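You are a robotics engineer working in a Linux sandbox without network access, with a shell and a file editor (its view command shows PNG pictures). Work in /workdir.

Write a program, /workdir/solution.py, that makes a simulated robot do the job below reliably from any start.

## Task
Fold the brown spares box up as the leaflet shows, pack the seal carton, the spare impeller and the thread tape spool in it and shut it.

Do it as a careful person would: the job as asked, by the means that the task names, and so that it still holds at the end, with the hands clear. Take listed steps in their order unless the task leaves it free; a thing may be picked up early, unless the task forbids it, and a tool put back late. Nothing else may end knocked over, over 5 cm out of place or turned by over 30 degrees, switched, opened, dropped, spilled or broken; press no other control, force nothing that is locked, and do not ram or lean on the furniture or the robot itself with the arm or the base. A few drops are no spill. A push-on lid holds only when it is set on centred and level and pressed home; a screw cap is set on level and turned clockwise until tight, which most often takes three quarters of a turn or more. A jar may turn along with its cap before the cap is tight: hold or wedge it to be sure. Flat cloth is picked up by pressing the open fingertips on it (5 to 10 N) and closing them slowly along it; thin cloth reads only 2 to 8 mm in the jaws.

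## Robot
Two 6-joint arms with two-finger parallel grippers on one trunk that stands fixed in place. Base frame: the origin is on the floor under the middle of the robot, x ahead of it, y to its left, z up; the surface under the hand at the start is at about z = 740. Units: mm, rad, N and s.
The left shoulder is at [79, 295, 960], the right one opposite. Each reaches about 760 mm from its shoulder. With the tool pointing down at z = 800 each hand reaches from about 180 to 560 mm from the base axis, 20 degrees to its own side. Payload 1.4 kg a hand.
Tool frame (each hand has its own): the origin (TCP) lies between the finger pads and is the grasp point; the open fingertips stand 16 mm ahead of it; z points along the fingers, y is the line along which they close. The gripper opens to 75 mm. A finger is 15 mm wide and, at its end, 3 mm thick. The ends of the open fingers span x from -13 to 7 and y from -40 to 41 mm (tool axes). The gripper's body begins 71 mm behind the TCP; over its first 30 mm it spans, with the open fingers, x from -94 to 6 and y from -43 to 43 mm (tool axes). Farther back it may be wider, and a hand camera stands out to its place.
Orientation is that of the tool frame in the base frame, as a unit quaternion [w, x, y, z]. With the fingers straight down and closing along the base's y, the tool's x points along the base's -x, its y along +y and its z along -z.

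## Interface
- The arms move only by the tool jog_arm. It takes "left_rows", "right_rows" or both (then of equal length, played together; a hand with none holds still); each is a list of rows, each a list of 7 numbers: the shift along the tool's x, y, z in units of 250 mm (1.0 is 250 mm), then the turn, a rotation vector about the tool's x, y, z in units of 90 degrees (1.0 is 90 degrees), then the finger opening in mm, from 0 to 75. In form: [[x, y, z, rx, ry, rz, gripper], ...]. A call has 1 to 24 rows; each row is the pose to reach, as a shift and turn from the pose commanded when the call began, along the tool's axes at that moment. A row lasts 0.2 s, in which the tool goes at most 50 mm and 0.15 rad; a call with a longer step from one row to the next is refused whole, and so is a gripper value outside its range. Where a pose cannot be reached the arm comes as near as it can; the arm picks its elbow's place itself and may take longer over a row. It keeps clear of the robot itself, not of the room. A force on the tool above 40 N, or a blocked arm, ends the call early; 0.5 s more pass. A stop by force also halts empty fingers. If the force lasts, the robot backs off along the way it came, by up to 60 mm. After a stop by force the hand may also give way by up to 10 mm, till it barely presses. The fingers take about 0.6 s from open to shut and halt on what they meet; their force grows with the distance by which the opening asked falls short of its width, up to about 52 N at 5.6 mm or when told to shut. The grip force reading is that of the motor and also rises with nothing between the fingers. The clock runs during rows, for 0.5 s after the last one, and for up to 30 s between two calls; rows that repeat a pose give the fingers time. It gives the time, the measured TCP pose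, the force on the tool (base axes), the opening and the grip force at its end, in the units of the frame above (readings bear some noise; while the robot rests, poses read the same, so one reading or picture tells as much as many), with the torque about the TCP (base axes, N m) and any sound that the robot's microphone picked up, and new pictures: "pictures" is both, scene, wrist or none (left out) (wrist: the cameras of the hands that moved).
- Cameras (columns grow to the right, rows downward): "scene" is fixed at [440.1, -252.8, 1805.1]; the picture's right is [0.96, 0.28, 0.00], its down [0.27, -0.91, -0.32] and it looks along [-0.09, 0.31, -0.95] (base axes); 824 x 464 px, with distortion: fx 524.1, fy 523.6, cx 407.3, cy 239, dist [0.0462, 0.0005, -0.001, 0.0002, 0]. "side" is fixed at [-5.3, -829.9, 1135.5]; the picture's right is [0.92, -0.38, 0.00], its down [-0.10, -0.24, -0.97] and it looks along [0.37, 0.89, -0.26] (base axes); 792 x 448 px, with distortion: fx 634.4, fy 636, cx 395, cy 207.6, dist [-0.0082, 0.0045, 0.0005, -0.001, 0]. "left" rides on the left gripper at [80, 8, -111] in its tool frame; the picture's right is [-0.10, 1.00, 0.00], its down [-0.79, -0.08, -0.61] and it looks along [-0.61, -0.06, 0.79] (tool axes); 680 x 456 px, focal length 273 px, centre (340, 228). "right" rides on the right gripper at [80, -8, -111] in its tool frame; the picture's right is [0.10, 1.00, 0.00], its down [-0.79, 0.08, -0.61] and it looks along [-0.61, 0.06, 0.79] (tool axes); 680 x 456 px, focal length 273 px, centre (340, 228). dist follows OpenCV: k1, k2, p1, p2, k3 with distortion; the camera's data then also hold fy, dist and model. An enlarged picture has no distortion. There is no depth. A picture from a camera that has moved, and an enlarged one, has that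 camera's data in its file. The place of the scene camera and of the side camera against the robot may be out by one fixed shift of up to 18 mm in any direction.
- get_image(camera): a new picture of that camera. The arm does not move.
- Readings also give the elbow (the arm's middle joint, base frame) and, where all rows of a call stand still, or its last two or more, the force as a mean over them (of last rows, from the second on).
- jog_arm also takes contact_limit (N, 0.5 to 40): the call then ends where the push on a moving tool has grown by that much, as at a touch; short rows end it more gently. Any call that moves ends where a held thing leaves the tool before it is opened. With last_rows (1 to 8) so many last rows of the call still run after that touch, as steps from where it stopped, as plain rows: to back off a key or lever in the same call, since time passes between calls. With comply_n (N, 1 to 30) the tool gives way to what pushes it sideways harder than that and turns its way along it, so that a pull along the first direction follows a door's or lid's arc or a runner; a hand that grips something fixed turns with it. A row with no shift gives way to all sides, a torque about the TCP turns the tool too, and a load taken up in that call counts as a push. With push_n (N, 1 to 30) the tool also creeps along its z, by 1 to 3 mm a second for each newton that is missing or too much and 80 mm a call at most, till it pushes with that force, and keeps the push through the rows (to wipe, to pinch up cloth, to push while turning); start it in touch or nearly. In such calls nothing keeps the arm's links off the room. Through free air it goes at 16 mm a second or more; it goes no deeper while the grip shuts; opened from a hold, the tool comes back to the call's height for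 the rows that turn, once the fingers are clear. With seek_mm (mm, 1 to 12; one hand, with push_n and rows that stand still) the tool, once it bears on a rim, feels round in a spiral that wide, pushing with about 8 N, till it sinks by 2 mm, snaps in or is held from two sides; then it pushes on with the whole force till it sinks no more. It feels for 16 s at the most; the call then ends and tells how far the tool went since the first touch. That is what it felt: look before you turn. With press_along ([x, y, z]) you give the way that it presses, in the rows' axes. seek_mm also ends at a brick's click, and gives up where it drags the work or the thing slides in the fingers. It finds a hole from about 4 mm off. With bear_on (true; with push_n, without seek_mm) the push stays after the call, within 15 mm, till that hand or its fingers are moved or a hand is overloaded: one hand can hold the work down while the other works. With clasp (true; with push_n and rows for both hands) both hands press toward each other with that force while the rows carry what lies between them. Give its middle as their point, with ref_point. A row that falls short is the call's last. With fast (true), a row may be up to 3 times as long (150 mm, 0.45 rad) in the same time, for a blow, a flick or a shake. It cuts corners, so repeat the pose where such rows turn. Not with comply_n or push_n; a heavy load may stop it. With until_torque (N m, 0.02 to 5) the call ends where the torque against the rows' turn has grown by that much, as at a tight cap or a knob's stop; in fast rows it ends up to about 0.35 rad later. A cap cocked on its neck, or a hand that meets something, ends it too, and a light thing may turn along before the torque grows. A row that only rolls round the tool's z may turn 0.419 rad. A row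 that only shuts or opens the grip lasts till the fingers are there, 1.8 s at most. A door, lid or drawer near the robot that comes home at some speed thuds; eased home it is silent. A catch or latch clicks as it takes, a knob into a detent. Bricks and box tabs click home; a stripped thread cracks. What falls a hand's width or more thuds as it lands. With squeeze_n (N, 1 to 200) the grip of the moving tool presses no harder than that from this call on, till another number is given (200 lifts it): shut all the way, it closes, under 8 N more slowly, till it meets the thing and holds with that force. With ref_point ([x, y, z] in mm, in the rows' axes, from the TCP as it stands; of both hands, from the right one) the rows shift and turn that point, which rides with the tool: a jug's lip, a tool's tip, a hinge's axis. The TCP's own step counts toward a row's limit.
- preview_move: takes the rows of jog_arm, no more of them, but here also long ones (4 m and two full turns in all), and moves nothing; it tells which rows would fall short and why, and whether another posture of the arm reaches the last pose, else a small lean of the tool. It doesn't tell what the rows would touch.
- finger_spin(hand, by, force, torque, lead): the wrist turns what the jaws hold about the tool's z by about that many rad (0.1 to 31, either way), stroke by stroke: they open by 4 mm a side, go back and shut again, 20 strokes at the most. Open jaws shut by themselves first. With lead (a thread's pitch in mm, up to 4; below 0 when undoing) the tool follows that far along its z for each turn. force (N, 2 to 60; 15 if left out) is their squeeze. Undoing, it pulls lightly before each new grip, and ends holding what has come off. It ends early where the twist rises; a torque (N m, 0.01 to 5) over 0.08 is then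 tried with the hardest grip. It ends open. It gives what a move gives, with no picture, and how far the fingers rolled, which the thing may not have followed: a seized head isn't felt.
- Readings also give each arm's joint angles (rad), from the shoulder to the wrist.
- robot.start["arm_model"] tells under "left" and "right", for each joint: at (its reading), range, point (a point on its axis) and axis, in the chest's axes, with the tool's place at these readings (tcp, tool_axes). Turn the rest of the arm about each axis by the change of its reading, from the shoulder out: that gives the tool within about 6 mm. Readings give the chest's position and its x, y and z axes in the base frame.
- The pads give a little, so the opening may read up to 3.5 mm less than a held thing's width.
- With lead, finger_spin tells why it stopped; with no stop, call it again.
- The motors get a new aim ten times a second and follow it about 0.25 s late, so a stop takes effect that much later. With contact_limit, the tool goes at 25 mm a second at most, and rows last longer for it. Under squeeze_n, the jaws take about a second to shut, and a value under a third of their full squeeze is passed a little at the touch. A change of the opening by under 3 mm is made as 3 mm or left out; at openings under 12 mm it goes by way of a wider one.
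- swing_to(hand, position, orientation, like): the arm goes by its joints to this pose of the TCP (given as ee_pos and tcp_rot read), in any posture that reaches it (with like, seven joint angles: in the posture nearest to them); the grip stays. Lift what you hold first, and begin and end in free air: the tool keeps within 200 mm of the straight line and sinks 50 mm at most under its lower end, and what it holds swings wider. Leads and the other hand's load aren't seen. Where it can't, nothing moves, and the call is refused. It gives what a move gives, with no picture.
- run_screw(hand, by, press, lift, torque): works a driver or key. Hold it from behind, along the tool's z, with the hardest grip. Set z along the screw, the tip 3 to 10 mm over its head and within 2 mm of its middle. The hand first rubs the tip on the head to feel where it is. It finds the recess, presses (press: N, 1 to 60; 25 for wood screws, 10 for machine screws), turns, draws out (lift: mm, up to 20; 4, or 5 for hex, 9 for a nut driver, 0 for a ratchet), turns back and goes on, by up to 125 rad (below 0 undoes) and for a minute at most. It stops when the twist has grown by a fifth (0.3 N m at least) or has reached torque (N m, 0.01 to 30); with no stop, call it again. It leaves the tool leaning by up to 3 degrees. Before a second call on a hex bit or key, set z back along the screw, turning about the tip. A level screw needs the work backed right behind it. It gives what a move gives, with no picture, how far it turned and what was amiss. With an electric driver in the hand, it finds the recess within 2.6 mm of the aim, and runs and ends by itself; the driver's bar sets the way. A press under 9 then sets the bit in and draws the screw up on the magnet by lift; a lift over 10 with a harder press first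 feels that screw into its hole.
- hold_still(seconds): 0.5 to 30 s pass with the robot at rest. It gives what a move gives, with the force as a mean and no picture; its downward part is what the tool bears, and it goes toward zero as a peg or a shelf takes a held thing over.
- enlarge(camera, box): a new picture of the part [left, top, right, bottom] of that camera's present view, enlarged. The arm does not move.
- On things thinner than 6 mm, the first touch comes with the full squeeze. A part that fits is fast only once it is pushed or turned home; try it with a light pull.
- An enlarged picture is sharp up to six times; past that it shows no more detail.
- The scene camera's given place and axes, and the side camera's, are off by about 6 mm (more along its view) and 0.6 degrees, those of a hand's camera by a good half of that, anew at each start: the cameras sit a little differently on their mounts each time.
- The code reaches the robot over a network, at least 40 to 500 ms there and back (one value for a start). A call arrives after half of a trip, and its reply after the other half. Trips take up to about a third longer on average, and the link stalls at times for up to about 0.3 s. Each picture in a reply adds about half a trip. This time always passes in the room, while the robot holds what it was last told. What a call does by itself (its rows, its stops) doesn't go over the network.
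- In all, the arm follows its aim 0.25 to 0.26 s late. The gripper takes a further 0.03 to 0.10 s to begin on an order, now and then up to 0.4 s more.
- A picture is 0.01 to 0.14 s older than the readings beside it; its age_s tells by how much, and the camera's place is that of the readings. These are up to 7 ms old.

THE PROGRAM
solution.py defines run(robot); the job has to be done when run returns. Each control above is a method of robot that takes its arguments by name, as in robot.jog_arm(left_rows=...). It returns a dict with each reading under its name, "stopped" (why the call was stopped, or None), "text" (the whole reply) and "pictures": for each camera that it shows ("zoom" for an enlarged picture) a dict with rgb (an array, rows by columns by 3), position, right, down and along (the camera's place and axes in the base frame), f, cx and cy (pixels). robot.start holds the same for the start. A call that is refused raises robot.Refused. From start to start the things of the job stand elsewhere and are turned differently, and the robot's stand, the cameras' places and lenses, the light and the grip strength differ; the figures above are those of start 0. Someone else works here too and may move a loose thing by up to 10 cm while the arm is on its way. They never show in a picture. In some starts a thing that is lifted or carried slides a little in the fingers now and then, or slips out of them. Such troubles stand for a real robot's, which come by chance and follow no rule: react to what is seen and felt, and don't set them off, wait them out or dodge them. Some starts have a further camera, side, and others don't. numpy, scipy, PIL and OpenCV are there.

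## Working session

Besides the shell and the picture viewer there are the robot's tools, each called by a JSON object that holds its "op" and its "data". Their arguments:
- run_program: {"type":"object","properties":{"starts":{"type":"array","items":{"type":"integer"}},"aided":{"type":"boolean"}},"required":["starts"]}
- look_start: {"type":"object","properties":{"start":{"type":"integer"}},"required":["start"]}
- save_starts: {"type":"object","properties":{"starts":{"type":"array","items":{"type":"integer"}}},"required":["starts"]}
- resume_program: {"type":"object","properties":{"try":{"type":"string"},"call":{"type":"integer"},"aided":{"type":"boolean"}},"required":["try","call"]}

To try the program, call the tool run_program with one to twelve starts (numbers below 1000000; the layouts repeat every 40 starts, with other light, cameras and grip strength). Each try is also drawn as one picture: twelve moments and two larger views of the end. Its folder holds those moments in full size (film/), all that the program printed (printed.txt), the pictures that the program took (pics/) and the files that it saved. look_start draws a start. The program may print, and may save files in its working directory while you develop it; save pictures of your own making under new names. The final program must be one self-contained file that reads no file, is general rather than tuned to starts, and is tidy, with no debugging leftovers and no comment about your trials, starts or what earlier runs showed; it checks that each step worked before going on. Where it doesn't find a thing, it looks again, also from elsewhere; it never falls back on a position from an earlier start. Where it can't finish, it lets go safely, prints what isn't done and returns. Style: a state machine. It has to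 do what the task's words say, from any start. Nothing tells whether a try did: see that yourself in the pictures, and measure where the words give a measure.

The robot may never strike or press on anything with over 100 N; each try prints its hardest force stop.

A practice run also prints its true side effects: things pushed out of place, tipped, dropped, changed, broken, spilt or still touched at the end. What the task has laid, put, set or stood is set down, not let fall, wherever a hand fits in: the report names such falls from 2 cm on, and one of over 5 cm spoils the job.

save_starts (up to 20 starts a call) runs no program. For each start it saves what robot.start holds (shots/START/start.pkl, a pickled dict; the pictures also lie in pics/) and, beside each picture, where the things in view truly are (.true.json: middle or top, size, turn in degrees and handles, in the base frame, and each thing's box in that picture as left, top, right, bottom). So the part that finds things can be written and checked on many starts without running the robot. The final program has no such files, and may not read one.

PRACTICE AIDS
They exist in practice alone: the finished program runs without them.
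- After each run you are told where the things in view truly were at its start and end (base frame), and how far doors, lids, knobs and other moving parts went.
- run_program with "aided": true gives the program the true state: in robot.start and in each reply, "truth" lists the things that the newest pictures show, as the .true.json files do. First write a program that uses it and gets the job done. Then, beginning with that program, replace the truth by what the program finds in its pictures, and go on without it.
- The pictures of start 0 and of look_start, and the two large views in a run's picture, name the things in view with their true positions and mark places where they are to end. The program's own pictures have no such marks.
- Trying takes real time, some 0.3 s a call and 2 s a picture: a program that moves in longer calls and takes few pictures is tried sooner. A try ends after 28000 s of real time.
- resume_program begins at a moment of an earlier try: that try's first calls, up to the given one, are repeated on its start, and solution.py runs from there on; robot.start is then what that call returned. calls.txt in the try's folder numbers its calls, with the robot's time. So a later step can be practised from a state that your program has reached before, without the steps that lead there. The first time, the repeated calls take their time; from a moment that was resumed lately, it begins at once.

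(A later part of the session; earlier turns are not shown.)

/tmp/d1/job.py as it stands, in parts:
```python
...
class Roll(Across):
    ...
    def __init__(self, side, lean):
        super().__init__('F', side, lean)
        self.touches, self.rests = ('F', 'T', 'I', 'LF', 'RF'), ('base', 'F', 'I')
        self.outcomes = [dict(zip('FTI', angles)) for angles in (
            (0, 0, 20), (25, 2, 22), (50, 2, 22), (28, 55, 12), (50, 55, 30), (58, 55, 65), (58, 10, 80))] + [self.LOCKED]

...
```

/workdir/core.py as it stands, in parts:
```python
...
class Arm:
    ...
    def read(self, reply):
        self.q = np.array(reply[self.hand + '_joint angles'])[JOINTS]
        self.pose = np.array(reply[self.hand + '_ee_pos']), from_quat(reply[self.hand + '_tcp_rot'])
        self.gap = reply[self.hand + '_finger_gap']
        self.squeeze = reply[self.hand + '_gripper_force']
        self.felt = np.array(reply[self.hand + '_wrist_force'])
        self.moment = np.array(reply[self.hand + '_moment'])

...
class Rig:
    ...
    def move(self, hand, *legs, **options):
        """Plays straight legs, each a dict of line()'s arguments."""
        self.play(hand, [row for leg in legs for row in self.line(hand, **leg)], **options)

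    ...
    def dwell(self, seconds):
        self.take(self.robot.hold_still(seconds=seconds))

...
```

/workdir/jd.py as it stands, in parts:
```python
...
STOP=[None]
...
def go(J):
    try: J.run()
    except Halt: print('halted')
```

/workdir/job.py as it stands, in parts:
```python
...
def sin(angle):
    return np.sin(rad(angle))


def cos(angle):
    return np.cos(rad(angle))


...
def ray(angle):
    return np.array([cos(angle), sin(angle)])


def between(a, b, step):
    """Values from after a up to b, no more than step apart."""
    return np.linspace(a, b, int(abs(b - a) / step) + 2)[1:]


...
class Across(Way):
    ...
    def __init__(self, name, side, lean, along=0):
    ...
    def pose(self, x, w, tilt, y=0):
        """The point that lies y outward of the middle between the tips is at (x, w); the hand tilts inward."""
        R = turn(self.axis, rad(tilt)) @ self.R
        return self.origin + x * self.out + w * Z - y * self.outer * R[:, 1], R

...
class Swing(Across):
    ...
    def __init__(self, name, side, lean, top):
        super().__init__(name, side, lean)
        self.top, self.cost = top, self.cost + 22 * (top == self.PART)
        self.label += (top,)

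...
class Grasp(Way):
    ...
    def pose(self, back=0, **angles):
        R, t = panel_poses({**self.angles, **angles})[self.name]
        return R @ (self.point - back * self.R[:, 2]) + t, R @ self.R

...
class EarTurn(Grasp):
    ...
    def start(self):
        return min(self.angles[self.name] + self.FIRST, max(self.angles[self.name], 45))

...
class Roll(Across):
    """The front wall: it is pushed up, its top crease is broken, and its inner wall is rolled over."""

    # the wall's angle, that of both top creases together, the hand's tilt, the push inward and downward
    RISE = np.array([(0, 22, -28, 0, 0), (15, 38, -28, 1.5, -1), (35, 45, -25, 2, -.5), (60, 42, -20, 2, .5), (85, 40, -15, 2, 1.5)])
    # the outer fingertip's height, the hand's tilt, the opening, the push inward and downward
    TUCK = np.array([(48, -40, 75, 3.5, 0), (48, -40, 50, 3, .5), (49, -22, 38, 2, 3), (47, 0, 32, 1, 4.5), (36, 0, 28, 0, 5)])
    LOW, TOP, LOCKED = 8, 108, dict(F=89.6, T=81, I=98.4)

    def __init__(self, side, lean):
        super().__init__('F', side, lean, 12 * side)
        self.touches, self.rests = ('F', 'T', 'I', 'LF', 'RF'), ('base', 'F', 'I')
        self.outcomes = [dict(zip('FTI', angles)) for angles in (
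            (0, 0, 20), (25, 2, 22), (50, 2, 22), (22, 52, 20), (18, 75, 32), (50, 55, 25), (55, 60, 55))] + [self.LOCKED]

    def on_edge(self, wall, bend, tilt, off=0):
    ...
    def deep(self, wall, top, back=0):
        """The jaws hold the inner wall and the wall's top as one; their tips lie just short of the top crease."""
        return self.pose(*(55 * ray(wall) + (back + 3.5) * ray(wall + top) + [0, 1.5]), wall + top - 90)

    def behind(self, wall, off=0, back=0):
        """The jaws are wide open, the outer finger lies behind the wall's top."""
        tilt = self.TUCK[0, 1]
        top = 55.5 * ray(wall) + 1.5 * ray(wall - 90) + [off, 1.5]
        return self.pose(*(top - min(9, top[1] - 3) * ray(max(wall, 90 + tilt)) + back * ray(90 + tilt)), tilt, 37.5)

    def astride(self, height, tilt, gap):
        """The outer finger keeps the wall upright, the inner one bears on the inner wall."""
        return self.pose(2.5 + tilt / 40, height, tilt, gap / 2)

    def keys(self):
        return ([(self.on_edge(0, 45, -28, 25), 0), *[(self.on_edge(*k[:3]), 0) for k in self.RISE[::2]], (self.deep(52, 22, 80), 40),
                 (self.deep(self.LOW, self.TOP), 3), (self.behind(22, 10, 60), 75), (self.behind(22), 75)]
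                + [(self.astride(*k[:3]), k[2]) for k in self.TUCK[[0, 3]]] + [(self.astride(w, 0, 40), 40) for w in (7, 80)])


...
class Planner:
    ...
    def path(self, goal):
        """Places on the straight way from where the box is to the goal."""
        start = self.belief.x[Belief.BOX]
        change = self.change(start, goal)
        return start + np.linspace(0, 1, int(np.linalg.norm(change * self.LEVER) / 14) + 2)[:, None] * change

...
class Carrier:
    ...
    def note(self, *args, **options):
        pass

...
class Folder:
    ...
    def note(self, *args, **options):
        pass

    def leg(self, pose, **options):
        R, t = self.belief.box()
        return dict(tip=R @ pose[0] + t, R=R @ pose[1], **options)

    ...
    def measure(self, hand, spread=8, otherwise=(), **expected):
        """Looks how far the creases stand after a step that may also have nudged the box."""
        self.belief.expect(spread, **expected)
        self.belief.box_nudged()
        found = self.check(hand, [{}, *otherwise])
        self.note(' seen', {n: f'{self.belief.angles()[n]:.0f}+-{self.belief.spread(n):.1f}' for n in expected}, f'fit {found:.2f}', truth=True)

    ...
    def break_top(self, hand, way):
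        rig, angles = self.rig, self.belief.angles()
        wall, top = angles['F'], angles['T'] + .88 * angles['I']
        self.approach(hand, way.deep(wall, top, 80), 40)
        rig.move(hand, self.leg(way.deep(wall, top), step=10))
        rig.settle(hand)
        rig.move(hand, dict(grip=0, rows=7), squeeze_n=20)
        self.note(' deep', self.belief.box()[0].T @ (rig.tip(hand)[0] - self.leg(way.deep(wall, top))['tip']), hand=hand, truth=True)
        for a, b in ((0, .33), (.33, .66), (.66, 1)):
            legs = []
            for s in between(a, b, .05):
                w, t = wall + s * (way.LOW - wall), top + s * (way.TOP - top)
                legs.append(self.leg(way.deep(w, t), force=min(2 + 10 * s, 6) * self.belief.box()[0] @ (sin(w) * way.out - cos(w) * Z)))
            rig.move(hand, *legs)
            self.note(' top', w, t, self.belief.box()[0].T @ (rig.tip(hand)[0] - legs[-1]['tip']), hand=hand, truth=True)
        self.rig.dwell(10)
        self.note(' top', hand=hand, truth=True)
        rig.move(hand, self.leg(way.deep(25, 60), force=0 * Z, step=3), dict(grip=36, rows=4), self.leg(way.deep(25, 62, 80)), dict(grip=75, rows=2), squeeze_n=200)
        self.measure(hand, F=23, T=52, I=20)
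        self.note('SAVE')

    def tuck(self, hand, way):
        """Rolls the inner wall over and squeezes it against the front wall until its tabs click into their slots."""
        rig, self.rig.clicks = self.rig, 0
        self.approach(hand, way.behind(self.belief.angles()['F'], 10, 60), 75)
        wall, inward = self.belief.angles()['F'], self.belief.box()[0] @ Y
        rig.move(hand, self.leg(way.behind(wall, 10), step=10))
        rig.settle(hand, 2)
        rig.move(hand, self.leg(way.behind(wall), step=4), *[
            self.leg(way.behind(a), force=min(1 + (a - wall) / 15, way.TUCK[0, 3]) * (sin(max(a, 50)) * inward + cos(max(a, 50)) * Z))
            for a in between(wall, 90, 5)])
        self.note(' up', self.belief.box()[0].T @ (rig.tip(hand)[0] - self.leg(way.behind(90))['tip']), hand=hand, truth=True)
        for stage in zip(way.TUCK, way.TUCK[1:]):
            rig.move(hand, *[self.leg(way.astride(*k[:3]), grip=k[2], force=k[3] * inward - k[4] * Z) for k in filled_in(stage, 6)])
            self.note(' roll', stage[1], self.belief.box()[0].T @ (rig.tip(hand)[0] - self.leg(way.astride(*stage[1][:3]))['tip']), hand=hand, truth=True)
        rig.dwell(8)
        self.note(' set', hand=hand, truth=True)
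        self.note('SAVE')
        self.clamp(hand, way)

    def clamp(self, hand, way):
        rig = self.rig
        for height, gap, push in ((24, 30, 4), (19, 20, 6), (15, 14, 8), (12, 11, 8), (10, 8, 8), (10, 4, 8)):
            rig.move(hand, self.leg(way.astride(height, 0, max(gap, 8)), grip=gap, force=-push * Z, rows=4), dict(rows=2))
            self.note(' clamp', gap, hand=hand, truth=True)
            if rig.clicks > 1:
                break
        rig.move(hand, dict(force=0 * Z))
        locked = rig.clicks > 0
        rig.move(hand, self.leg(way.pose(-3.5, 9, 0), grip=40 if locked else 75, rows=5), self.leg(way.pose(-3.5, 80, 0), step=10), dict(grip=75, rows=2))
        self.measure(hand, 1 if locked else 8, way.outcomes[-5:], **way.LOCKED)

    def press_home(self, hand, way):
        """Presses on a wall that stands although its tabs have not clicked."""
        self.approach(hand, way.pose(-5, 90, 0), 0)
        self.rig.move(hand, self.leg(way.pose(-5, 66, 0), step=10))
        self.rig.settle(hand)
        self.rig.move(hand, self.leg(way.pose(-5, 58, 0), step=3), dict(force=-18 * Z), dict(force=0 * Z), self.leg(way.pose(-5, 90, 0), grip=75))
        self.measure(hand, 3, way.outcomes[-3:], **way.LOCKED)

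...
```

```bash
cd /workdir; python - <<'E'
s=open('job.py').read()
a=s.index("    def clamp(self, hand, way):"); b=s.index("    def press_home(")
s=s[:a]+'''    def clamp(self, hand, way):
        """Shuts the jaws on the wall. Pressed down while they ease their grip, they drag the tabs into the slots."""
        rig = self.rig
        rig.move(hand, self.leg(way.astride(13, 0, 12), grip=12, force=0 * Z, rows=10), dict(rows=2))
        self.note(' clamp', hand=hand, truth=True)
        rig.move(hand, self.leg(way.astride(13, 0, 10), grip=0, rows=6), squeeze_n=30)
        self.note(' clamp', hand=hand, truth=True)
        for squeeze in (30, 22, 17, 13, 10, 7):
            if rig.clicks > 1:
                break
            rig.move(hand, dict(force=-24 * Z), dict(rows=4), squeeze_n=squeeze)
            self.note(' drag', squeeze, hand=hand, truth=True)
        rig.move(hand, dict(force=0 * Z), squeeze_n=200)
        locked = rig.clicks > 0
        rig.arms[hand].grip = rig.arms[hand].gap
        rig.move(hand, self.leg(way.pose(-3.5, 9, 0), grip=40 if locked else 75, rows=5), self.leg(way.pose(-3.5, 80, 0), step=10), dict(grip=75, rows=2))
        self.measure(hand, 1 if locked else 8, way.outcomes[-5:], **way.LOCKED)

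'''+s[b:]
s=s.replace("TUCK = np.array([(48, -40, 75, 3.5, 0), (48, -40, 50, 3, .5), (49, -22, 38, 2, 3), (47, 0, 32, 1, 4.5), (36, 0, 28, 0, 5)])",
"TUCK = np.array([(48, -40, 75, 3.5, 0), (48, -40, 50, 3, .5), (47, -20, 48, 2, 2), (43, 0, 46, 1, 3), (29, 0, 40, 0, 3.5), (15, 0, 36, 0, 3)])")
s=s.replace("""        rig.dwell(8)
        self.note(' set', hand=hand, truth=True)
""","")
open('job.py','w').write(s)
E
cat > solution.py <<'E'
import sys; sys.path.insert(0,'/workdir')
from jd import *
def run(robot):
    J,d=start(robot,'074_10_465'); n=[0]
    def stop(J): n[0]+=1; return n[0]>1
    STOP[0]=stop
    go(J)
E
```

```text
(no output)
```

{"op": "resume_program", "data": {"try": "074_start10", "call": 465, "aided": true}}

```text
start 10: the program ran to its end; ended at 921 s after 71 calls; force stops 0; side effects: none; picture: runs/077_start10/film.png
truly, at the start (base frame, mm): brown spares box middle [392.0, -16.0, 741.0], turned 45.0 degrees; seal carton middle [253.0, -260.0, 752.0], turned 23.0 degrees; brown spares box inside top [391.0, -15.0, 743.0], turned 45.0 degrees; spare impeller middle [469.0, -253.0, 751.0], turned -74.0 degrees; thread tape spool middle [620.0, -203.0, 749.0], turned -129.0 degrees; brown spares box left back ear middle [246.0, -31.0, 741.0], turned to 0.0 degrees (shut 90.0, open 0.0); brown spares box back wall middle [326.0, 50.0, 741.0], turned to -0.0 degrees (shut 90.0, open 0.0); brown spares box left front ear middle [377.0, -162.0, 741.0], turned to -0.0 degrees (shut 90.0, open 0.0); brown spares box left lid wing middle [188.0, 43.0, 741.0], turned to 0.0 degrees (shut 90.0, open 0.0); brown spares box lid middle [263.0, 113.0, 741.0], turned to -0.0 degrees (shut 90.0, open 0.0); brown spares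 box left side middle [311.0, -97.0, 741.0], turned to -0.0 degrees (shut 90.0, open 0.0); brown spares box lid flap middle [203.0, 173.0, 741.0], turned to 0.0 degrees (shut 90.0, open 0.0); brown spares box right back ear middle [407.0, 130.0, 741.0], turned to 0.0 degrees (shut 90.0, open 0.0); brown spares box right lid wing middle [333.0, 188.0, 741.0], turned to 0.0 degrees (shut 90.0, open 0.0); brown spares box front wall middle [459.0, -83.0, 741.0], turned to -0.0 degrees (shut 90.0, open 0.0); brown spares box wall top middle [481.0, -105.0, 741.0], turned to -0.0 degrees (shut 90.0, open 0.0)
truly, at the end (base frame, mm): brown spares box middle [369.0, 44.0, 742.0], turned 10.0 degrees; seal carton middle [253.0, -260.0, 752.0], turned 23.0 degrees; brown spares box inside top [369.0, 45.0, 743.0], turned 10.0 degrees; spare impeller middle [469.0, -253.0, 751.0], turned -74.0 degrees; thread tape spool middle [620.0, -203.0, 749.0], turned -129.0 degrees; brown spares box wall top middle [380.0, -19.0, 797.0], turned to 81.8 degrees (shut 90.0, open 0.0); brown spares box lid middle [338.0, 224.0, 741.0], turned to 0.0 degrees (shut 90.0, open 0.0); brown spares box back wall middle [353.0, 137.0, 742.0], turned to -0.0 degrees (shut 90.0, open 0.0); brown spares box inner wall middle [380.0, -15.0, 770.0], turned to 97.4 degrees (shut 90.0, open 0.0); brown spares box front wall middle [381.0, -22.0, 769.0], turned to 89.5 degrees (shut 90.0, open 0.0); brown spares box left front ear middle [323.0, -29.0, 770.0], turned to 89.6 degrees (shut 90.0, open 0.0); brown spares box right front ear middle [437.0, -9.0, 770.0], turned to 89.6 degrees (shut 90.0, open 0.0); brown spares box left back ear middle [301.0, 99.0, 770.0], turned to 84.8 degrees (shut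 90.0, open 0.0); brown spares box right back ear middle [415.0, 117.0, 770.0], turned to 87.4 degrees (shut 90.0, open 0.0); brown spares box left lid wing middle [237.0, 210.0, 742.0], turned to 0.2 degrees (shut 90.0, open 0.0); brown spares box right lid wing middle [439.0, 245.0, 742.0], turned to 0.3 degrees (shut 90.0, open 0.0)
truly, parts that move: brown spares box left back ear turns from 90 (shut) to 0 (open) degrees: 0 at the start, 0 to 85 on the way, 84.8 at the end; brown spares box back wall turns from 90 (shut) to 0 (open) degrees: -0 at the start, -0.3 to 4.8 on the way, -0 at the end; brown spares box left front ear turns from 90 (shut) to 0 (open) degrees: -0 at the start, -0 to 90.1 on the way, 89.6 at the end; brown spares box left lid wing turns from 90 (shut) to 0 (open) degrees: 0 at the start, 0 to 0.2 on the way, 0.2 at the end; brown spares box lid turns from 90 (shut) to 0 (open) degrees: -0 at the start, -0 to 0.8 on the way, 0 at the end; brown spares box left side turns from 90 (shut) to 0 (open) degrees: -0 at the start, -0 to 89.1 on the way, 88.5 at the end; brown spares box lid flap turns from 90 (shut) to 0 (open) degrees: 0 at the start, 0 to 0.1 on the way, 0.1 at the end; brown spares box right back ear turns from 90 (shut) to 0 (open) degrees: 0 at the start, 0 to 87.5 on the way, 87.4 at the end
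== FRONT_WALL call 465 t=845 box (363,44,9)
plan right ('F', 1, 10, 12) ('lid', 150, 180, 0)
 up [-1.1  2.2  4. ] {'RF': 90.1, 'B': 2.3, 'F': 90.4, 'LF': 90.1} [369, 43] 10.0 tilt 2 744.0 [-13.1 -37.1  77.2] F[-1.6 -3.7  1.6] g75.0/0.3 hold 9.9
 roll [ 48.  -40.   50.    3.    0.5] [-1.7  2.7  0.9] {'B': 1.3} [369, 44] 10.0 tilt 1 743.0 [-13.7 -46.1  66. ] F[-0.6 -0.9  1.3] g50.0/0.5 hold 10.9
 roll [ 47. -20.  48.   2.   2.] [-0.7 -1.5 -2.1] {'RF': 89.1, 'B': -0.0, 'F': 83.9, 'LF': 89.0} [369, 44] 10.0 [-12.7 -47.4  54.2] F[-1.7 -3.   1.5] g50.0/0.6 hold 10.3
 roll [43.  0. 46.  1.  3.] [-2.9 -2.2 -4.5] {'T': 55.7, 'I': 69.5} [369, 44] 10.0 [-14.9 -48.2  39.5] F[-2.1 -3.5  1.1] g47.2/0.7 hold 10.1
 roll [29.   0.  40.   0.   3.5] [-2.7 -2.8 -5.1] {'F': 86.8, 'T': 60.9, 'I': 82.4} [369, 44] 10.0 [-14.7 -51.8  24.9] F[-0.1  1.5  1.1] g41.2/0.3 hold 9.9
 roll [15.  0. 36.  0.  3.] [-1.5 -0.1 -5.4] {'T': 64.5, 'I': 86.9} [369, 44] 10.0 [-13.5 -51.1  10.7] F[1.3 1.9 0.7] g35.4/0.5 hold 9.6
SAVE 496
 clamp {'B': 1.9, 'F': 89.8, 'T': 69.6, 'I': 108.0} [369, 44] 10.0 tilt 2 744.0 [-14.2 -60.7  11.1] F[ 0.6  2.1 -1.9] g11.0/4.2 hold 11.0
 clamp {'B': 0.2, 'T': 73.4, 'I': 106.8} [369, 44] 10.0 tilt 1 743.0 [-13.7 -62.6   9.3] F[0.1 1.7 0.8] g8.6/33.4 hold 11.2
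 drag 30 {'T': 74.7, 'I': 105.5} [369, 44] 10.0 [-12.6 -61.3   9. ] F[ 1.5  3.2 19.7] g8.6/33.4 hold 9.8
 drag 22 {} [369, 44] 10.0 [-11.2 -60.4   9.9] F[ 0.3  0.8 20.5] g8.6/33.9 hold 10.4
 drag 17 {} [369, 44] 10.0 [-11.2 -60.4   9.9] F[ 1.   1.3 20.5] g8.6/33.8 hold 10.3
 drag 13 {} [369, 44] 10.0 [-11.7 -60.7  10. ] F[-1.6  1.3 19.6] g8.6/33.5 hold 10.5
 drag 10 {} [369, 44] 10.0 [-11.2 -60.4  10. ] F[ 0.2  1.5 19.5] g8.6/33.3 hold 10.2
 drag 7 {} [369, 44] 10.0 [-11.2 -60.4  10. ] F[-0.2  0.7 20.9] g8.6/33.4 hold 9.5
 seen {'F': '88+-1.2', 'T': '80+-7.7', 'I': '98+-8.0'} fit 0.98 {'I': 104.3} [369, 44] 10.0
  # 532 heard: click, click
 seen {'F': '88+-1.0', 'T': '81+-3.0', 'I': '98+-3.0'} fit 0.98 {'T': 81.8, 'I': 97.4} [369, 44] 10.0
== FRONT_WALL call 536 t=921 box (363,47,9)
halted
```

```bash
cd /workdir
cat > solution.py <<'E'
import sys; sys.path.insert(0,'/workdir')
from jd import *
def run(robot):
    J,d=start(robot,'077_10_496'); self=J.folder; rig=J.rig; hand='right'; way=Roll(1,10)
    rig.move(hand, self.leg(way.astride(15, 0, 12), grip=13, force=0 * Z, rows=10), dict(rows=2))
    self.note(' clamp', hand=hand, truth=True)
    rig.move(hand, self.leg(way.astride(15, 0, 10), grip=0, rows=7), squeeze_n=10)
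    self.note(' clamp', hand=hand, truth=True)
    for P in (8,14,19,24,28):
        rig.move(hand, dict(force=-P * Z), dict(rows=3))
        self.note(' drag', P, hand=hand, truth=True)
        if rig.clicks>1: break
    rig.move(hand, dict(rows=5),squeeze_n=200)
    self.note(' full', hand=hand, truth=True)
E
```

```text
(no output)
```

{"op": "resume_program", "data": {"try": "077_start10", "call": 496, "aided": true}}

```text
start 10: the program ran to its end; ended at 903 s after 24 calls; force stops 0; side effects: sp box is still touched; sp box front is still touched; sp box inner is still touched; sp box back is still touched; sp box lid is still touched; picture: runs/078_start10/film.png
truly, at the start (base frame, mm): brown spares box middle [392.0, -16.0, 741.0], turned 45.0 degrees; seal carton middle [253.0, -260.0, 752.0], turned 23.0 degrees; brown spares box inside top [391.0, -15.0, 743.0], turned 45.0 degrees; spare impeller middle [469.0, -253.0, 751.0], turned -74.0 degrees; thread tape spool middle [620.0, -203.0, 749.0], turned -129.0 degrees; brown spares box left back ear middle [246.0, -31.0, 741.0], turned to 0.0 degrees (shut 90.0, open 0.0); brown spares box back wall middle [326.0, 50.0, 741.0], turned to -0.0 degrees (shut 90.0, open 0.0); brown spares box left front ear middle [377.0, -162.0, 741.0], turned to -0.0 degrees (shut 90.0, open 0.0); brown spares box left lid wing middle [188.0, 43.0, 741.0], turned to 0.0 degrees (shut 90.0, open 0.0); brown spares box lid middle [263.0, 113.0, 741.0], turned to -0.0 degrees (shut 90.0, open 0.0); brown spares box left side middle [311.0, -97.0, 741.0], turned to -0.0 degrees (shut 90.0, open 0.0); brown spares box lid flap middle [203.0, 173.0, 741.0], turned to 0.0 degrees (shut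 90.0, open 0.0); brown spares box right back ear middle [407.0, 130.0, 741.0], turned to 0.0 degrees (shut 90.0, open 0.0); brown spares box right lid wing middle [333.0, 188.0, 741.0], turned to 0.0 degrees (shut 90.0, open 0.0); brown spares box front wall middle [459.0, -83.0, 741.0], turned to -0.0 degrees (shut 90.0, open 0.0); brown spares box wall top middle [481.0, -105.0, 741.0], turned to -0.0 degrees (shut 90.0, open 0.0)
truly, at the end (base frame, mm): brown spares box middle [369.0, 44.0, 742.0], turned 10.0 degrees; seal carton middle [253.0, -260.0, 752.0], turned 23.0 degrees; brown spares box inside top [369.0, 45.0, 743.0], turned 10.0 degrees; spare impeller middle [469.0, -253.0, 751.0], turned -74.0 degrees; thread tape spool middle [620.0, -203.0, 749.0], turned -129.0 degrees; brown spares box front wall middle [381.0, -22.0, 769.0], turned to 89.7 degrees (shut 90.0, open 0.0); brown spares box inner wall middle [379.0, -16.0, 770.0], turned to 100.3 degrees (shut 90.0, open 0.0); brown spares box lid middle [338.0, 224.0, 741.0], turned to 0.1 degrees (shut 90.0, open 0.0); brown spares box wall top middle [380.0, -19.0, 797.0], turned to 80.2 degrees (shut 90.0, open 0.0); brown spares box left front ear middle [323.0, -29.0, 770.0], turned to 89.6 degrees (shut 90.0, open 0.0); brown spares box back wall middle [353.0, 137.0, 742.0], turned to -0.1 degrees (shut 90.0, open 0.0); brown spares box right front ear middle [437.0, -9.0, 770.0], turned to 89.6 degrees (shut 90.0, open 0.0); brown spares box left side middle [283.0, 29.0, 769.0], turned to 88.7 degrees (shut 90.0, open 0.0); brown spares box left back ear middle [301.0, 99.0, 770.0], turned to 84.8 degrees (shut 90.0, open 0.0); brown spares box right back ear middle [415.0, 117.0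, 770.0], turned to 87.4 degrees (shut 90.0, open 0.0); brown spares box left lid wing middle [237.0, 210.0, 742.0], turned to 0.2 degrees (shut 90.0, open 0.0)
truly, parts that move: brown spares box left back ear turns from 90 (shut) to 0 (open) degrees: 0 at the start, 0 to 84.9 on the way, 84.8 at the end; brown spares box back wall turns from 90 (shut) to 0 (open) degrees: -0 at the start, -0.1 to 2.5 on the way, -0.1 at the end; brown spares box left front ear turns from 90 (shut) to 0 (open) degrees: -0 at the start, -0 to 90.1 on the way, 89.6 at the end; brown spares box left lid wing turns from 90 (shut) to 0 (open) degrees: 0 at the start, 0 to 0.2 on the way, 0.2 at the end; brown spares box lid turns from 90 (shut) to 0 (open) degrees: -0 at the start, -0 to 1.4 on the way, 0.1 at the end; brown spares box left side turns from 90 (shut) to 0 (open) degrees: -0 at the start, -0 to 88.7 on the way, 88.7 at the end; brown spares box lid flap turns from 90 (shut) to 0 (open) degrees: 0 at the start, 0 to 0.1 on the way, 0.1 at the end; brown spares box right back ear turns from 90 (shut) to 0 (open) degrees: 0 at the start, 0 to 87.4 on the way, 87.4 at the end
 clamp {'B': 2.4, 'F': 89.7, 'T': 69.7, 'I': 107.5} [369, 44] 10.0 tilt 3 745.0 [-14.1 -60.2  12.5] F[ 1.6  1.7 -3. ] g11.6/3.5 hold 11.3
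 clamp {'B': 0.6, 'T': 72.1, 'lid': 1.4} [369, 44] 10.0 tilt 2 745.0 [-14.3 -62.1  11.9] F[1.  1.3 0.3] g9.2/11.8 hold 10.0
 drag 8 {'T': 73.5, 'lid': 0.0} [369, 44] 10.0 [-13.7 -61.6   8.6] F[1.1 0.9 0.5] g9.0/10.3 hold 9.5
 drag 14 {'I': 106.4} [369, 44] 10.0 [-13.  -62.1   8.2] F[0.  1.3 8.6] g9.0/10.8 hold 10.0
 drag 19 {'T': 74.6} [369, 44] 10.0 [-12.4 -61.3   9.4] F[-0.2  2.3 12.9] g9.0/11.2 hold 9.3
 drag 24 {'T': 79.6, 'I': 100.8} [369, 44] 10.0 [-12.6 -60.9   6.8] F[ 0.2  1.5 15.8] g9.2/11.2 hold 11.0
  # 515 heard: click, click
 drag 28 {} [369, 44] 10.0 [-11.8 -60.4   7.3] F[ 0.2  1.5 22.8] g9.0/11.7 hold 9.4
 full {} [369, 44] 10.0 [-12.6 -60.9   6.5] F[-1.5  0.6 22.9] g8.4/51.7 hold 10.1
```

```bash
cd /workdir
python - <<'E'
s=open('job.py').read()
a=s.index("    def clamp(self, hand, way):"); b=s.index("    def press_home(")
s=s[:a]+'''    def clamp(self, hand, way):
        """Shuts the jaws lightly on the wall; pressed down, they slip and drag the tabs into the slots."""
        rig = self.rig
        rig.move(hand, self.leg(way.astride(15, 0, 12), grip=13, force=0 * Z, rows=10), dict(rows=2))
        rig.move(hand, self.leg(way.astride(15, 0, 10), grip=0, rows=7), squeeze_n=12)
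        self.note(' clamp', hand=hand, truth=True)
        for push in (16, 22, 26, 29, 32):
            if rig.clicks < 2:
                rig.move(hand, dict(force=-push * Z), dict(rows=4))
                self.note(' drag', push, hand=hand, truth=True)
        rig.move(hand, dict(force=0 * Z), squeeze_n=200)
        locked = rig.clicks > 0
        rig.move(hand, self.leg(way.pose(-3.5, 9, 0), grip=40 if locked else 75, rows=5), self.leg(way.pose(-3.5, 80, 0), step=10), dict(grip=75, rows=2))
        self.measure(hand, 1 if locked else 8, way.outcomes[-5:], **way.LOCKED)

'''+s[b:]
s=s.replace("LOW, TOP, LOCKED = 8, 108,","LOW, TOP, LOCKED = 22, 100,")
s=s.replace("super().__init__('F', side, lean, 12 * side)","super().__init__('F', side, lean)")
s=s.replace("(back + 3.5) * ray(wall + top)","(back + 1) * ray(wall + top)")
s=s.replace("""        tilt = self.TUCK[0, 1]
        top = 55.5""","""        tilt = np.interp(wall, [40, 80], [-25, self.TUCK[0, 1]])
        top = 55.5""")
s=s.replace("min(9, top[1] - 3) * ray(max(wall, 90 + tilt))","np.interp(wall, [25, 60], [6, 9]) * ray(max(wall, 90 + tilt))")
s=s.replace("""        rig.move(hand, dict(grip=0, rows=7), squeeze_n=20)
        self.note(' deep'""","""        rig.move(hand, dict(grip=0, rows=7))
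        self.note(' deep'""")
s=s.replace("""        rig.move(hand, self.leg(way.deep(25, 60), force=0 * Z, step=3), dict(grip=36, rows=4), self.leg(way.deep(25, 62, 80)), dict(grip=75, rows=2), squeeze_n=200)
        self.measure(hand, F=23, T=52, I=20)""","""        rig.move(hand, self.leg(way.deep(35, 60), force=0 * Z, step=3), dict(grip=36, rows=4), self.leg(way.deep(35, 62, 80)), dict(grip=75, rows=2))
        self.measure(hand, F=34, T=50, I=20)""")
s=s.replace("""self.leg(way.behind(a), force=min(1 + (a - wall) / 15, way.TUCK[0, 3]) * (sin(max(a, 50)) * inward + cos(max(a, 50)) * Z))
            for a in between(wall, 90, 5)])""","""self.leg(way.behind(a), force=min(1 + (a - wall) / 10, way.TUCK[0, 3]) * inward) for a in between(wall, 90, 5)])""")
s=s.replace("(self.behind(22, 10, 60), 75), (self.behind(22), 75)]","(self.behind(30, 10, 60), 75), (self.behind(30), 75)]")
open('job.py','w').write(s)
E
grep -n "def tuck" -A18 job.py | head -30
cat > solution.py <<'E'
import sys; sys.path.insert(0,'/workdir')
from jd import *
def run(robot):
    J,d=start(robot,'071_10_386'); J.GOES=5
    go(J)
E
```

```text
899:    def tuck(self, hand, way):
900-        """Rolls the inner wall over and squeezes it against the front wall until its tabs click into their slots."""
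901-        rig, self.rig.clicks = self.rig, 0
902-        self.approach(hand, way.behind(self.belief.angles()['F'], 10, 60), 75)
903-        wall, inward = self.belief.angles()['F'], self.belief.box()[0] @ Y
904-        rig.move(hand, self.leg(way.behind(wall, 10), step=10))
905-        rig.settle(hand, 2)
906-        rig.move(hand, self.leg(way.behind(wall), step=4), *[
907-            self.leg(way.behind(a), force=min(1 + (a - wall) / 10, way.TUCK[0, 3]) * inward) for a in between(wall, 90, 5)])
908-        self.note(' up', self.belief.box()[0].T @ (rig.tip(hand)[0] - self.leg(way.behind(90))['tip']), hand=hand, truth=True)
909-        for stage in zip(way.TUCK, way.TUCK[1:]):
910-            rig.move(hand, *[self.leg(way.astride(*k[:3]), grip=k[2], force=k[3] * inward - k[4] * Z) for k in filled_in(stage, 6)])
911-            self.note(' roll', stage[1], self.belief.box()[0].T @ (rig.tip(hand)[0] - self.leg(way.astride(*stage[1][:3]))['tip']), hand=hand, truth=True)
912-        self.note('SAVE')
913-        self.clamp(hand, way)
914-
915-    def clamp(self, hand, way):
916-        """Shuts the jaws lightly on the wall; pressed down, they slip and drag the tabs into the slots."""
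917-        rig = self.rig
```

{"op": "resume_program", "data": {"try": "071_start10", "call": 386, "aided": true}}

```text
start 10: the program crashed; ended at 1797 s after 614 calls; force stops 0; side effects: none; picture: runs/079_start10/film.png
truly, at the start (base frame, mm): brown spares box middle [392.0, -16.0, 741.0], turned 45.0 degrees; seal carton middle [253.0, -260.0, 752.0], turned 23.0 degrees; brown spares box inside top [391.0, -15.0, 743.0], turned 45.0 degrees; spare impeller middle [469.0, -253.0, 751.0], turned -74.0 degrees; thread tape spool middle [620.0, -203.0, 749.0], turned -129.0 degrees; brown spares box left back ear middle [246.0, -31.0, 741.0], turned to 0.0 degrees (shut 90.0, open 0.0); brown spares box back wall middle [326.0, 50.0, 741.0], turned to -0.0 degrees (shut 90.0, open 0.0); brown spares box left front ear middle [377.0, -162.0, 741.0], turned to -0.0 degrees (shut 90.0, open 0.0); brown spares box left lid wing middle [188.0, 43.0, 741.0], turned to 0.0 degrees (shut 90.0, open 0.0); brown spares box lid middle [263.0, 113.0, 741.0], turned to -0.0 degrees (shut 90.0, open 0.0); brown spares box left side middle [311.0, -97.0, 741.0], turned to -0.0 degrees (shut 90.0, open 0.0); brown spares box lid flap middle [203.0, 173.0, 741.0], turned to 0.0 degrees (shut 90.0, open 0.0); brown spares box right back ear middle [407.0, 130.0, 741.0], turned to 0.0 degrees (shut 90.0, open 0.0); brown spares box right lid wing middle [333.0, 188.0, 741.0], turned to 0.0 degrees (shut 90.0, open 0.0); brown spares box front wall middle [459.0, -83.0, 741.0], turned to -0.0 degrees (shut 90.0, open 0.0); brown spares box wall top middle [481.0, -105.0, 741.0], turned to -0.0 degrees (shut 90.0, open 0.0)
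truly, at the end (base frame, mm): brown spares box middle [366.0, 128.0, 741.0], turned 2.0 degrees; seal carton middle [312.0, 133.0, 755.0], turned 93.0 degrees; brown spares box left back ear middle [306.0, 190.0, 770.0], turned to 89.4 degrees (shut 90.0, open 0.0); brown spares box back wall middle [363.0, 196.0, 769.0], turned to 86.9 degrees (shut 90.0, open 0.0); brown spares box lid middle [365.0, 137.0, 808.0], turned to 82.6 degrees (shut 90.0, open 0.0); brown spares box left lid wing middle [283.0, 127.0, 788.0], turned to 88.5 degrees (shut 90.0, open 0.0); brown spares box left side middle [279.0, 125.0, 769.0], turned to 88.9 degrees (shut 90.0, open 0.0); brown spares box right lid wing middle [448.0, 134.0, 788.0], turned to 87.9 degrees (shut 90.0, open 0.0); brown spares box right side middle [452.0, 132.0, 769.0], turned to 89.4 degrees (shut 90.0, open 0.0); brown spares box lid flap middle [368.0, 74.0, 796.0], turned to 93.9 degrees (shut 90.0, open 0.0); brown spares box wall top middle [368.0, 65.0, 797.0], turned to 78.8 degrees (shut 90.0, open 0.0)
truly, parts that move: brown spares box left back ear turns from 90 (shut) to 0 (open) degrees: 0 at the start, 0 to 90 on the way, 89.4 at the end; brown spares box back wall turns from 90 (shut) to 0 (open) degrees: -0 at the start, -1.2 to 90.4 on the way, 86.9 at the end; brown spares box left front ear turns from 90 (shut) to 0 (open) degrees: -0 at the start, -0 to 90 on the way, 89.6 at the end; brown spares box left lid wing turns from 90 (shut) to 0 (open) degrees: 0 at the start, 0 to 148.5 on the way, 88.5 at the end; brown spares box lid turns from 90 (shut) to 0 (open) degrees: -0 at the start, -2 to 82.9 on the way, 82.6 at the end; brown spares box left side turns from 90 (shut) to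 0 (open) degrees: -0 at the start, -0 to 89.8 on the way, 88.9 at the end; brown spares box lid flap turns from 90 (shut) to 0 (open) degrees: 0 at the start, 0 to 123.1 on the way, 93.9 at the end; brown spares box right back ear turns from 90 (shut) to 0 (open) degrees: 0 at the start, 0 to 90 on the way, 89.4 at the end
90.4, 'lid': 11.0} [365, 122] 1.0 [-26.8  22.5 171.7] F[0.  0.5 0.8] g74.8/0.6 hold 8.6
 lid [ 90  12 -40  56] [-0.8 -0.  -1. ] {} [365, 122] 1.0 [-25.8  29.  165.7] F[-0.2  0.9  1.9] g56.0/0.5 hold 6.5
 lid [ 90  12 -31  46] [-0.2 -2.7  1.3] {'lid': 13.5, 'flap': 83.9} [365, 122] 1.0 [-25.2  27.7 162.1] F[-1.6  1.1  0.5] g45.6/0.4 hold 7.4
 lid [ 90  12 -20  32] [ 2.  -7.4  6.1] {'lid': 15.9, 'flap': 99.7} [365, 122] 1.0 [-23.   27.3 160.8] F[-0.9  1.2  1.7] g32.2/0.2 hold 6.5
 lid [90 40  9 32] [ 3.9 -7.1  2.7] {'I': 100.5, 'lid': 43.0, 'LB': 90.0, 'flap': 101.2} [367, 124] 3.0 [-21.1 -14.7 130.7] F[-1.2  1.1  0.8] g32.2/0.6
 lid [89 74 40 32] [ 1.5 -1.8  1.4] {'B': 88.5, 'lid': 76.1, 'flap': 97.5} [365, 128] 2.0 [-23.5 -35.7  78. ] F[0.6 1.6 2.2] g31.0/0.6
 lid [90 74 25 44] [ 1.1  1.9 -1.5] {'B': 86.6, 'lid': 79.5, 'flap': 94.8} [365, 128] 2.0 [-23.9 -40.5  74.9] F[ 0.8 -0.9  1.1] g44.2/0.6
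 lid [90 76  5 58] [ 0.1  4.6 -1.2] {} [365, 128] 2.0 [-24.9 -46.8  79. ] F[ 0.2 -0.8  1.4] g57.8/0.3
 lid [90 93  0 60] [-0.3  5.8 17.8] {'RW': 87.9, 'lid': 82.9} [365, 128] 2.0 [-25.3 -49.5  73.6] F[-3.9 -0.1 16.5] g61.0/0.6
While shutting the lid: the lid does not go down.
== RECOVER call 986 t=1756 box (358,120,1)
  (look056 scene 0.00)
  (look057 left 0.00)
== SHUT call 997 t=1786 box (359,130,2)
plan left ('shut', -1, 25, 0) None
Traceback (most recent call last):
  File "solution.py", line 5, in run
    go(J)
    ~~^^^
  File "/workdir/jd.py", line 42, in go
    try: J.run()
         ~~~~~^^
  File "/workdir/job.py", line 1099, in run
    self.state = getattr(self, self.state.name.lower())()
                 ~~~~~~~~~~~~~~~~~~~~~~~~~~~~~~~~~~~~~~^^
  File "/workdir/jd.py", line 33, in g
    return fn(self)
  File "/workdir/job.py", line 1174, in shut
    self.folder.shut()
    ~~~~~~~~~~~~~~~~^^
  File "/workdir/job.py", line 1050, in shut
    hand, way, hold = self.push_lid_upright()
                      ~~~~~~~~~~~~~~~~~~~~~^^
  File "/workdir/job.py", line 996, in push_lid_upright
    self.grasp_wall(other(hand), hold)
    ~~~~~~~~~~~~~~~^^^^^^^^^^^^^^^^^^^
  File "/workdir/job.py", line 953, in grasp_wall
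    self.approach(hand, way.pose(45), way.GAP)
                        ^^^^^^^^
AttributeError: 'NoneType' object has no attribute 'pose'
```

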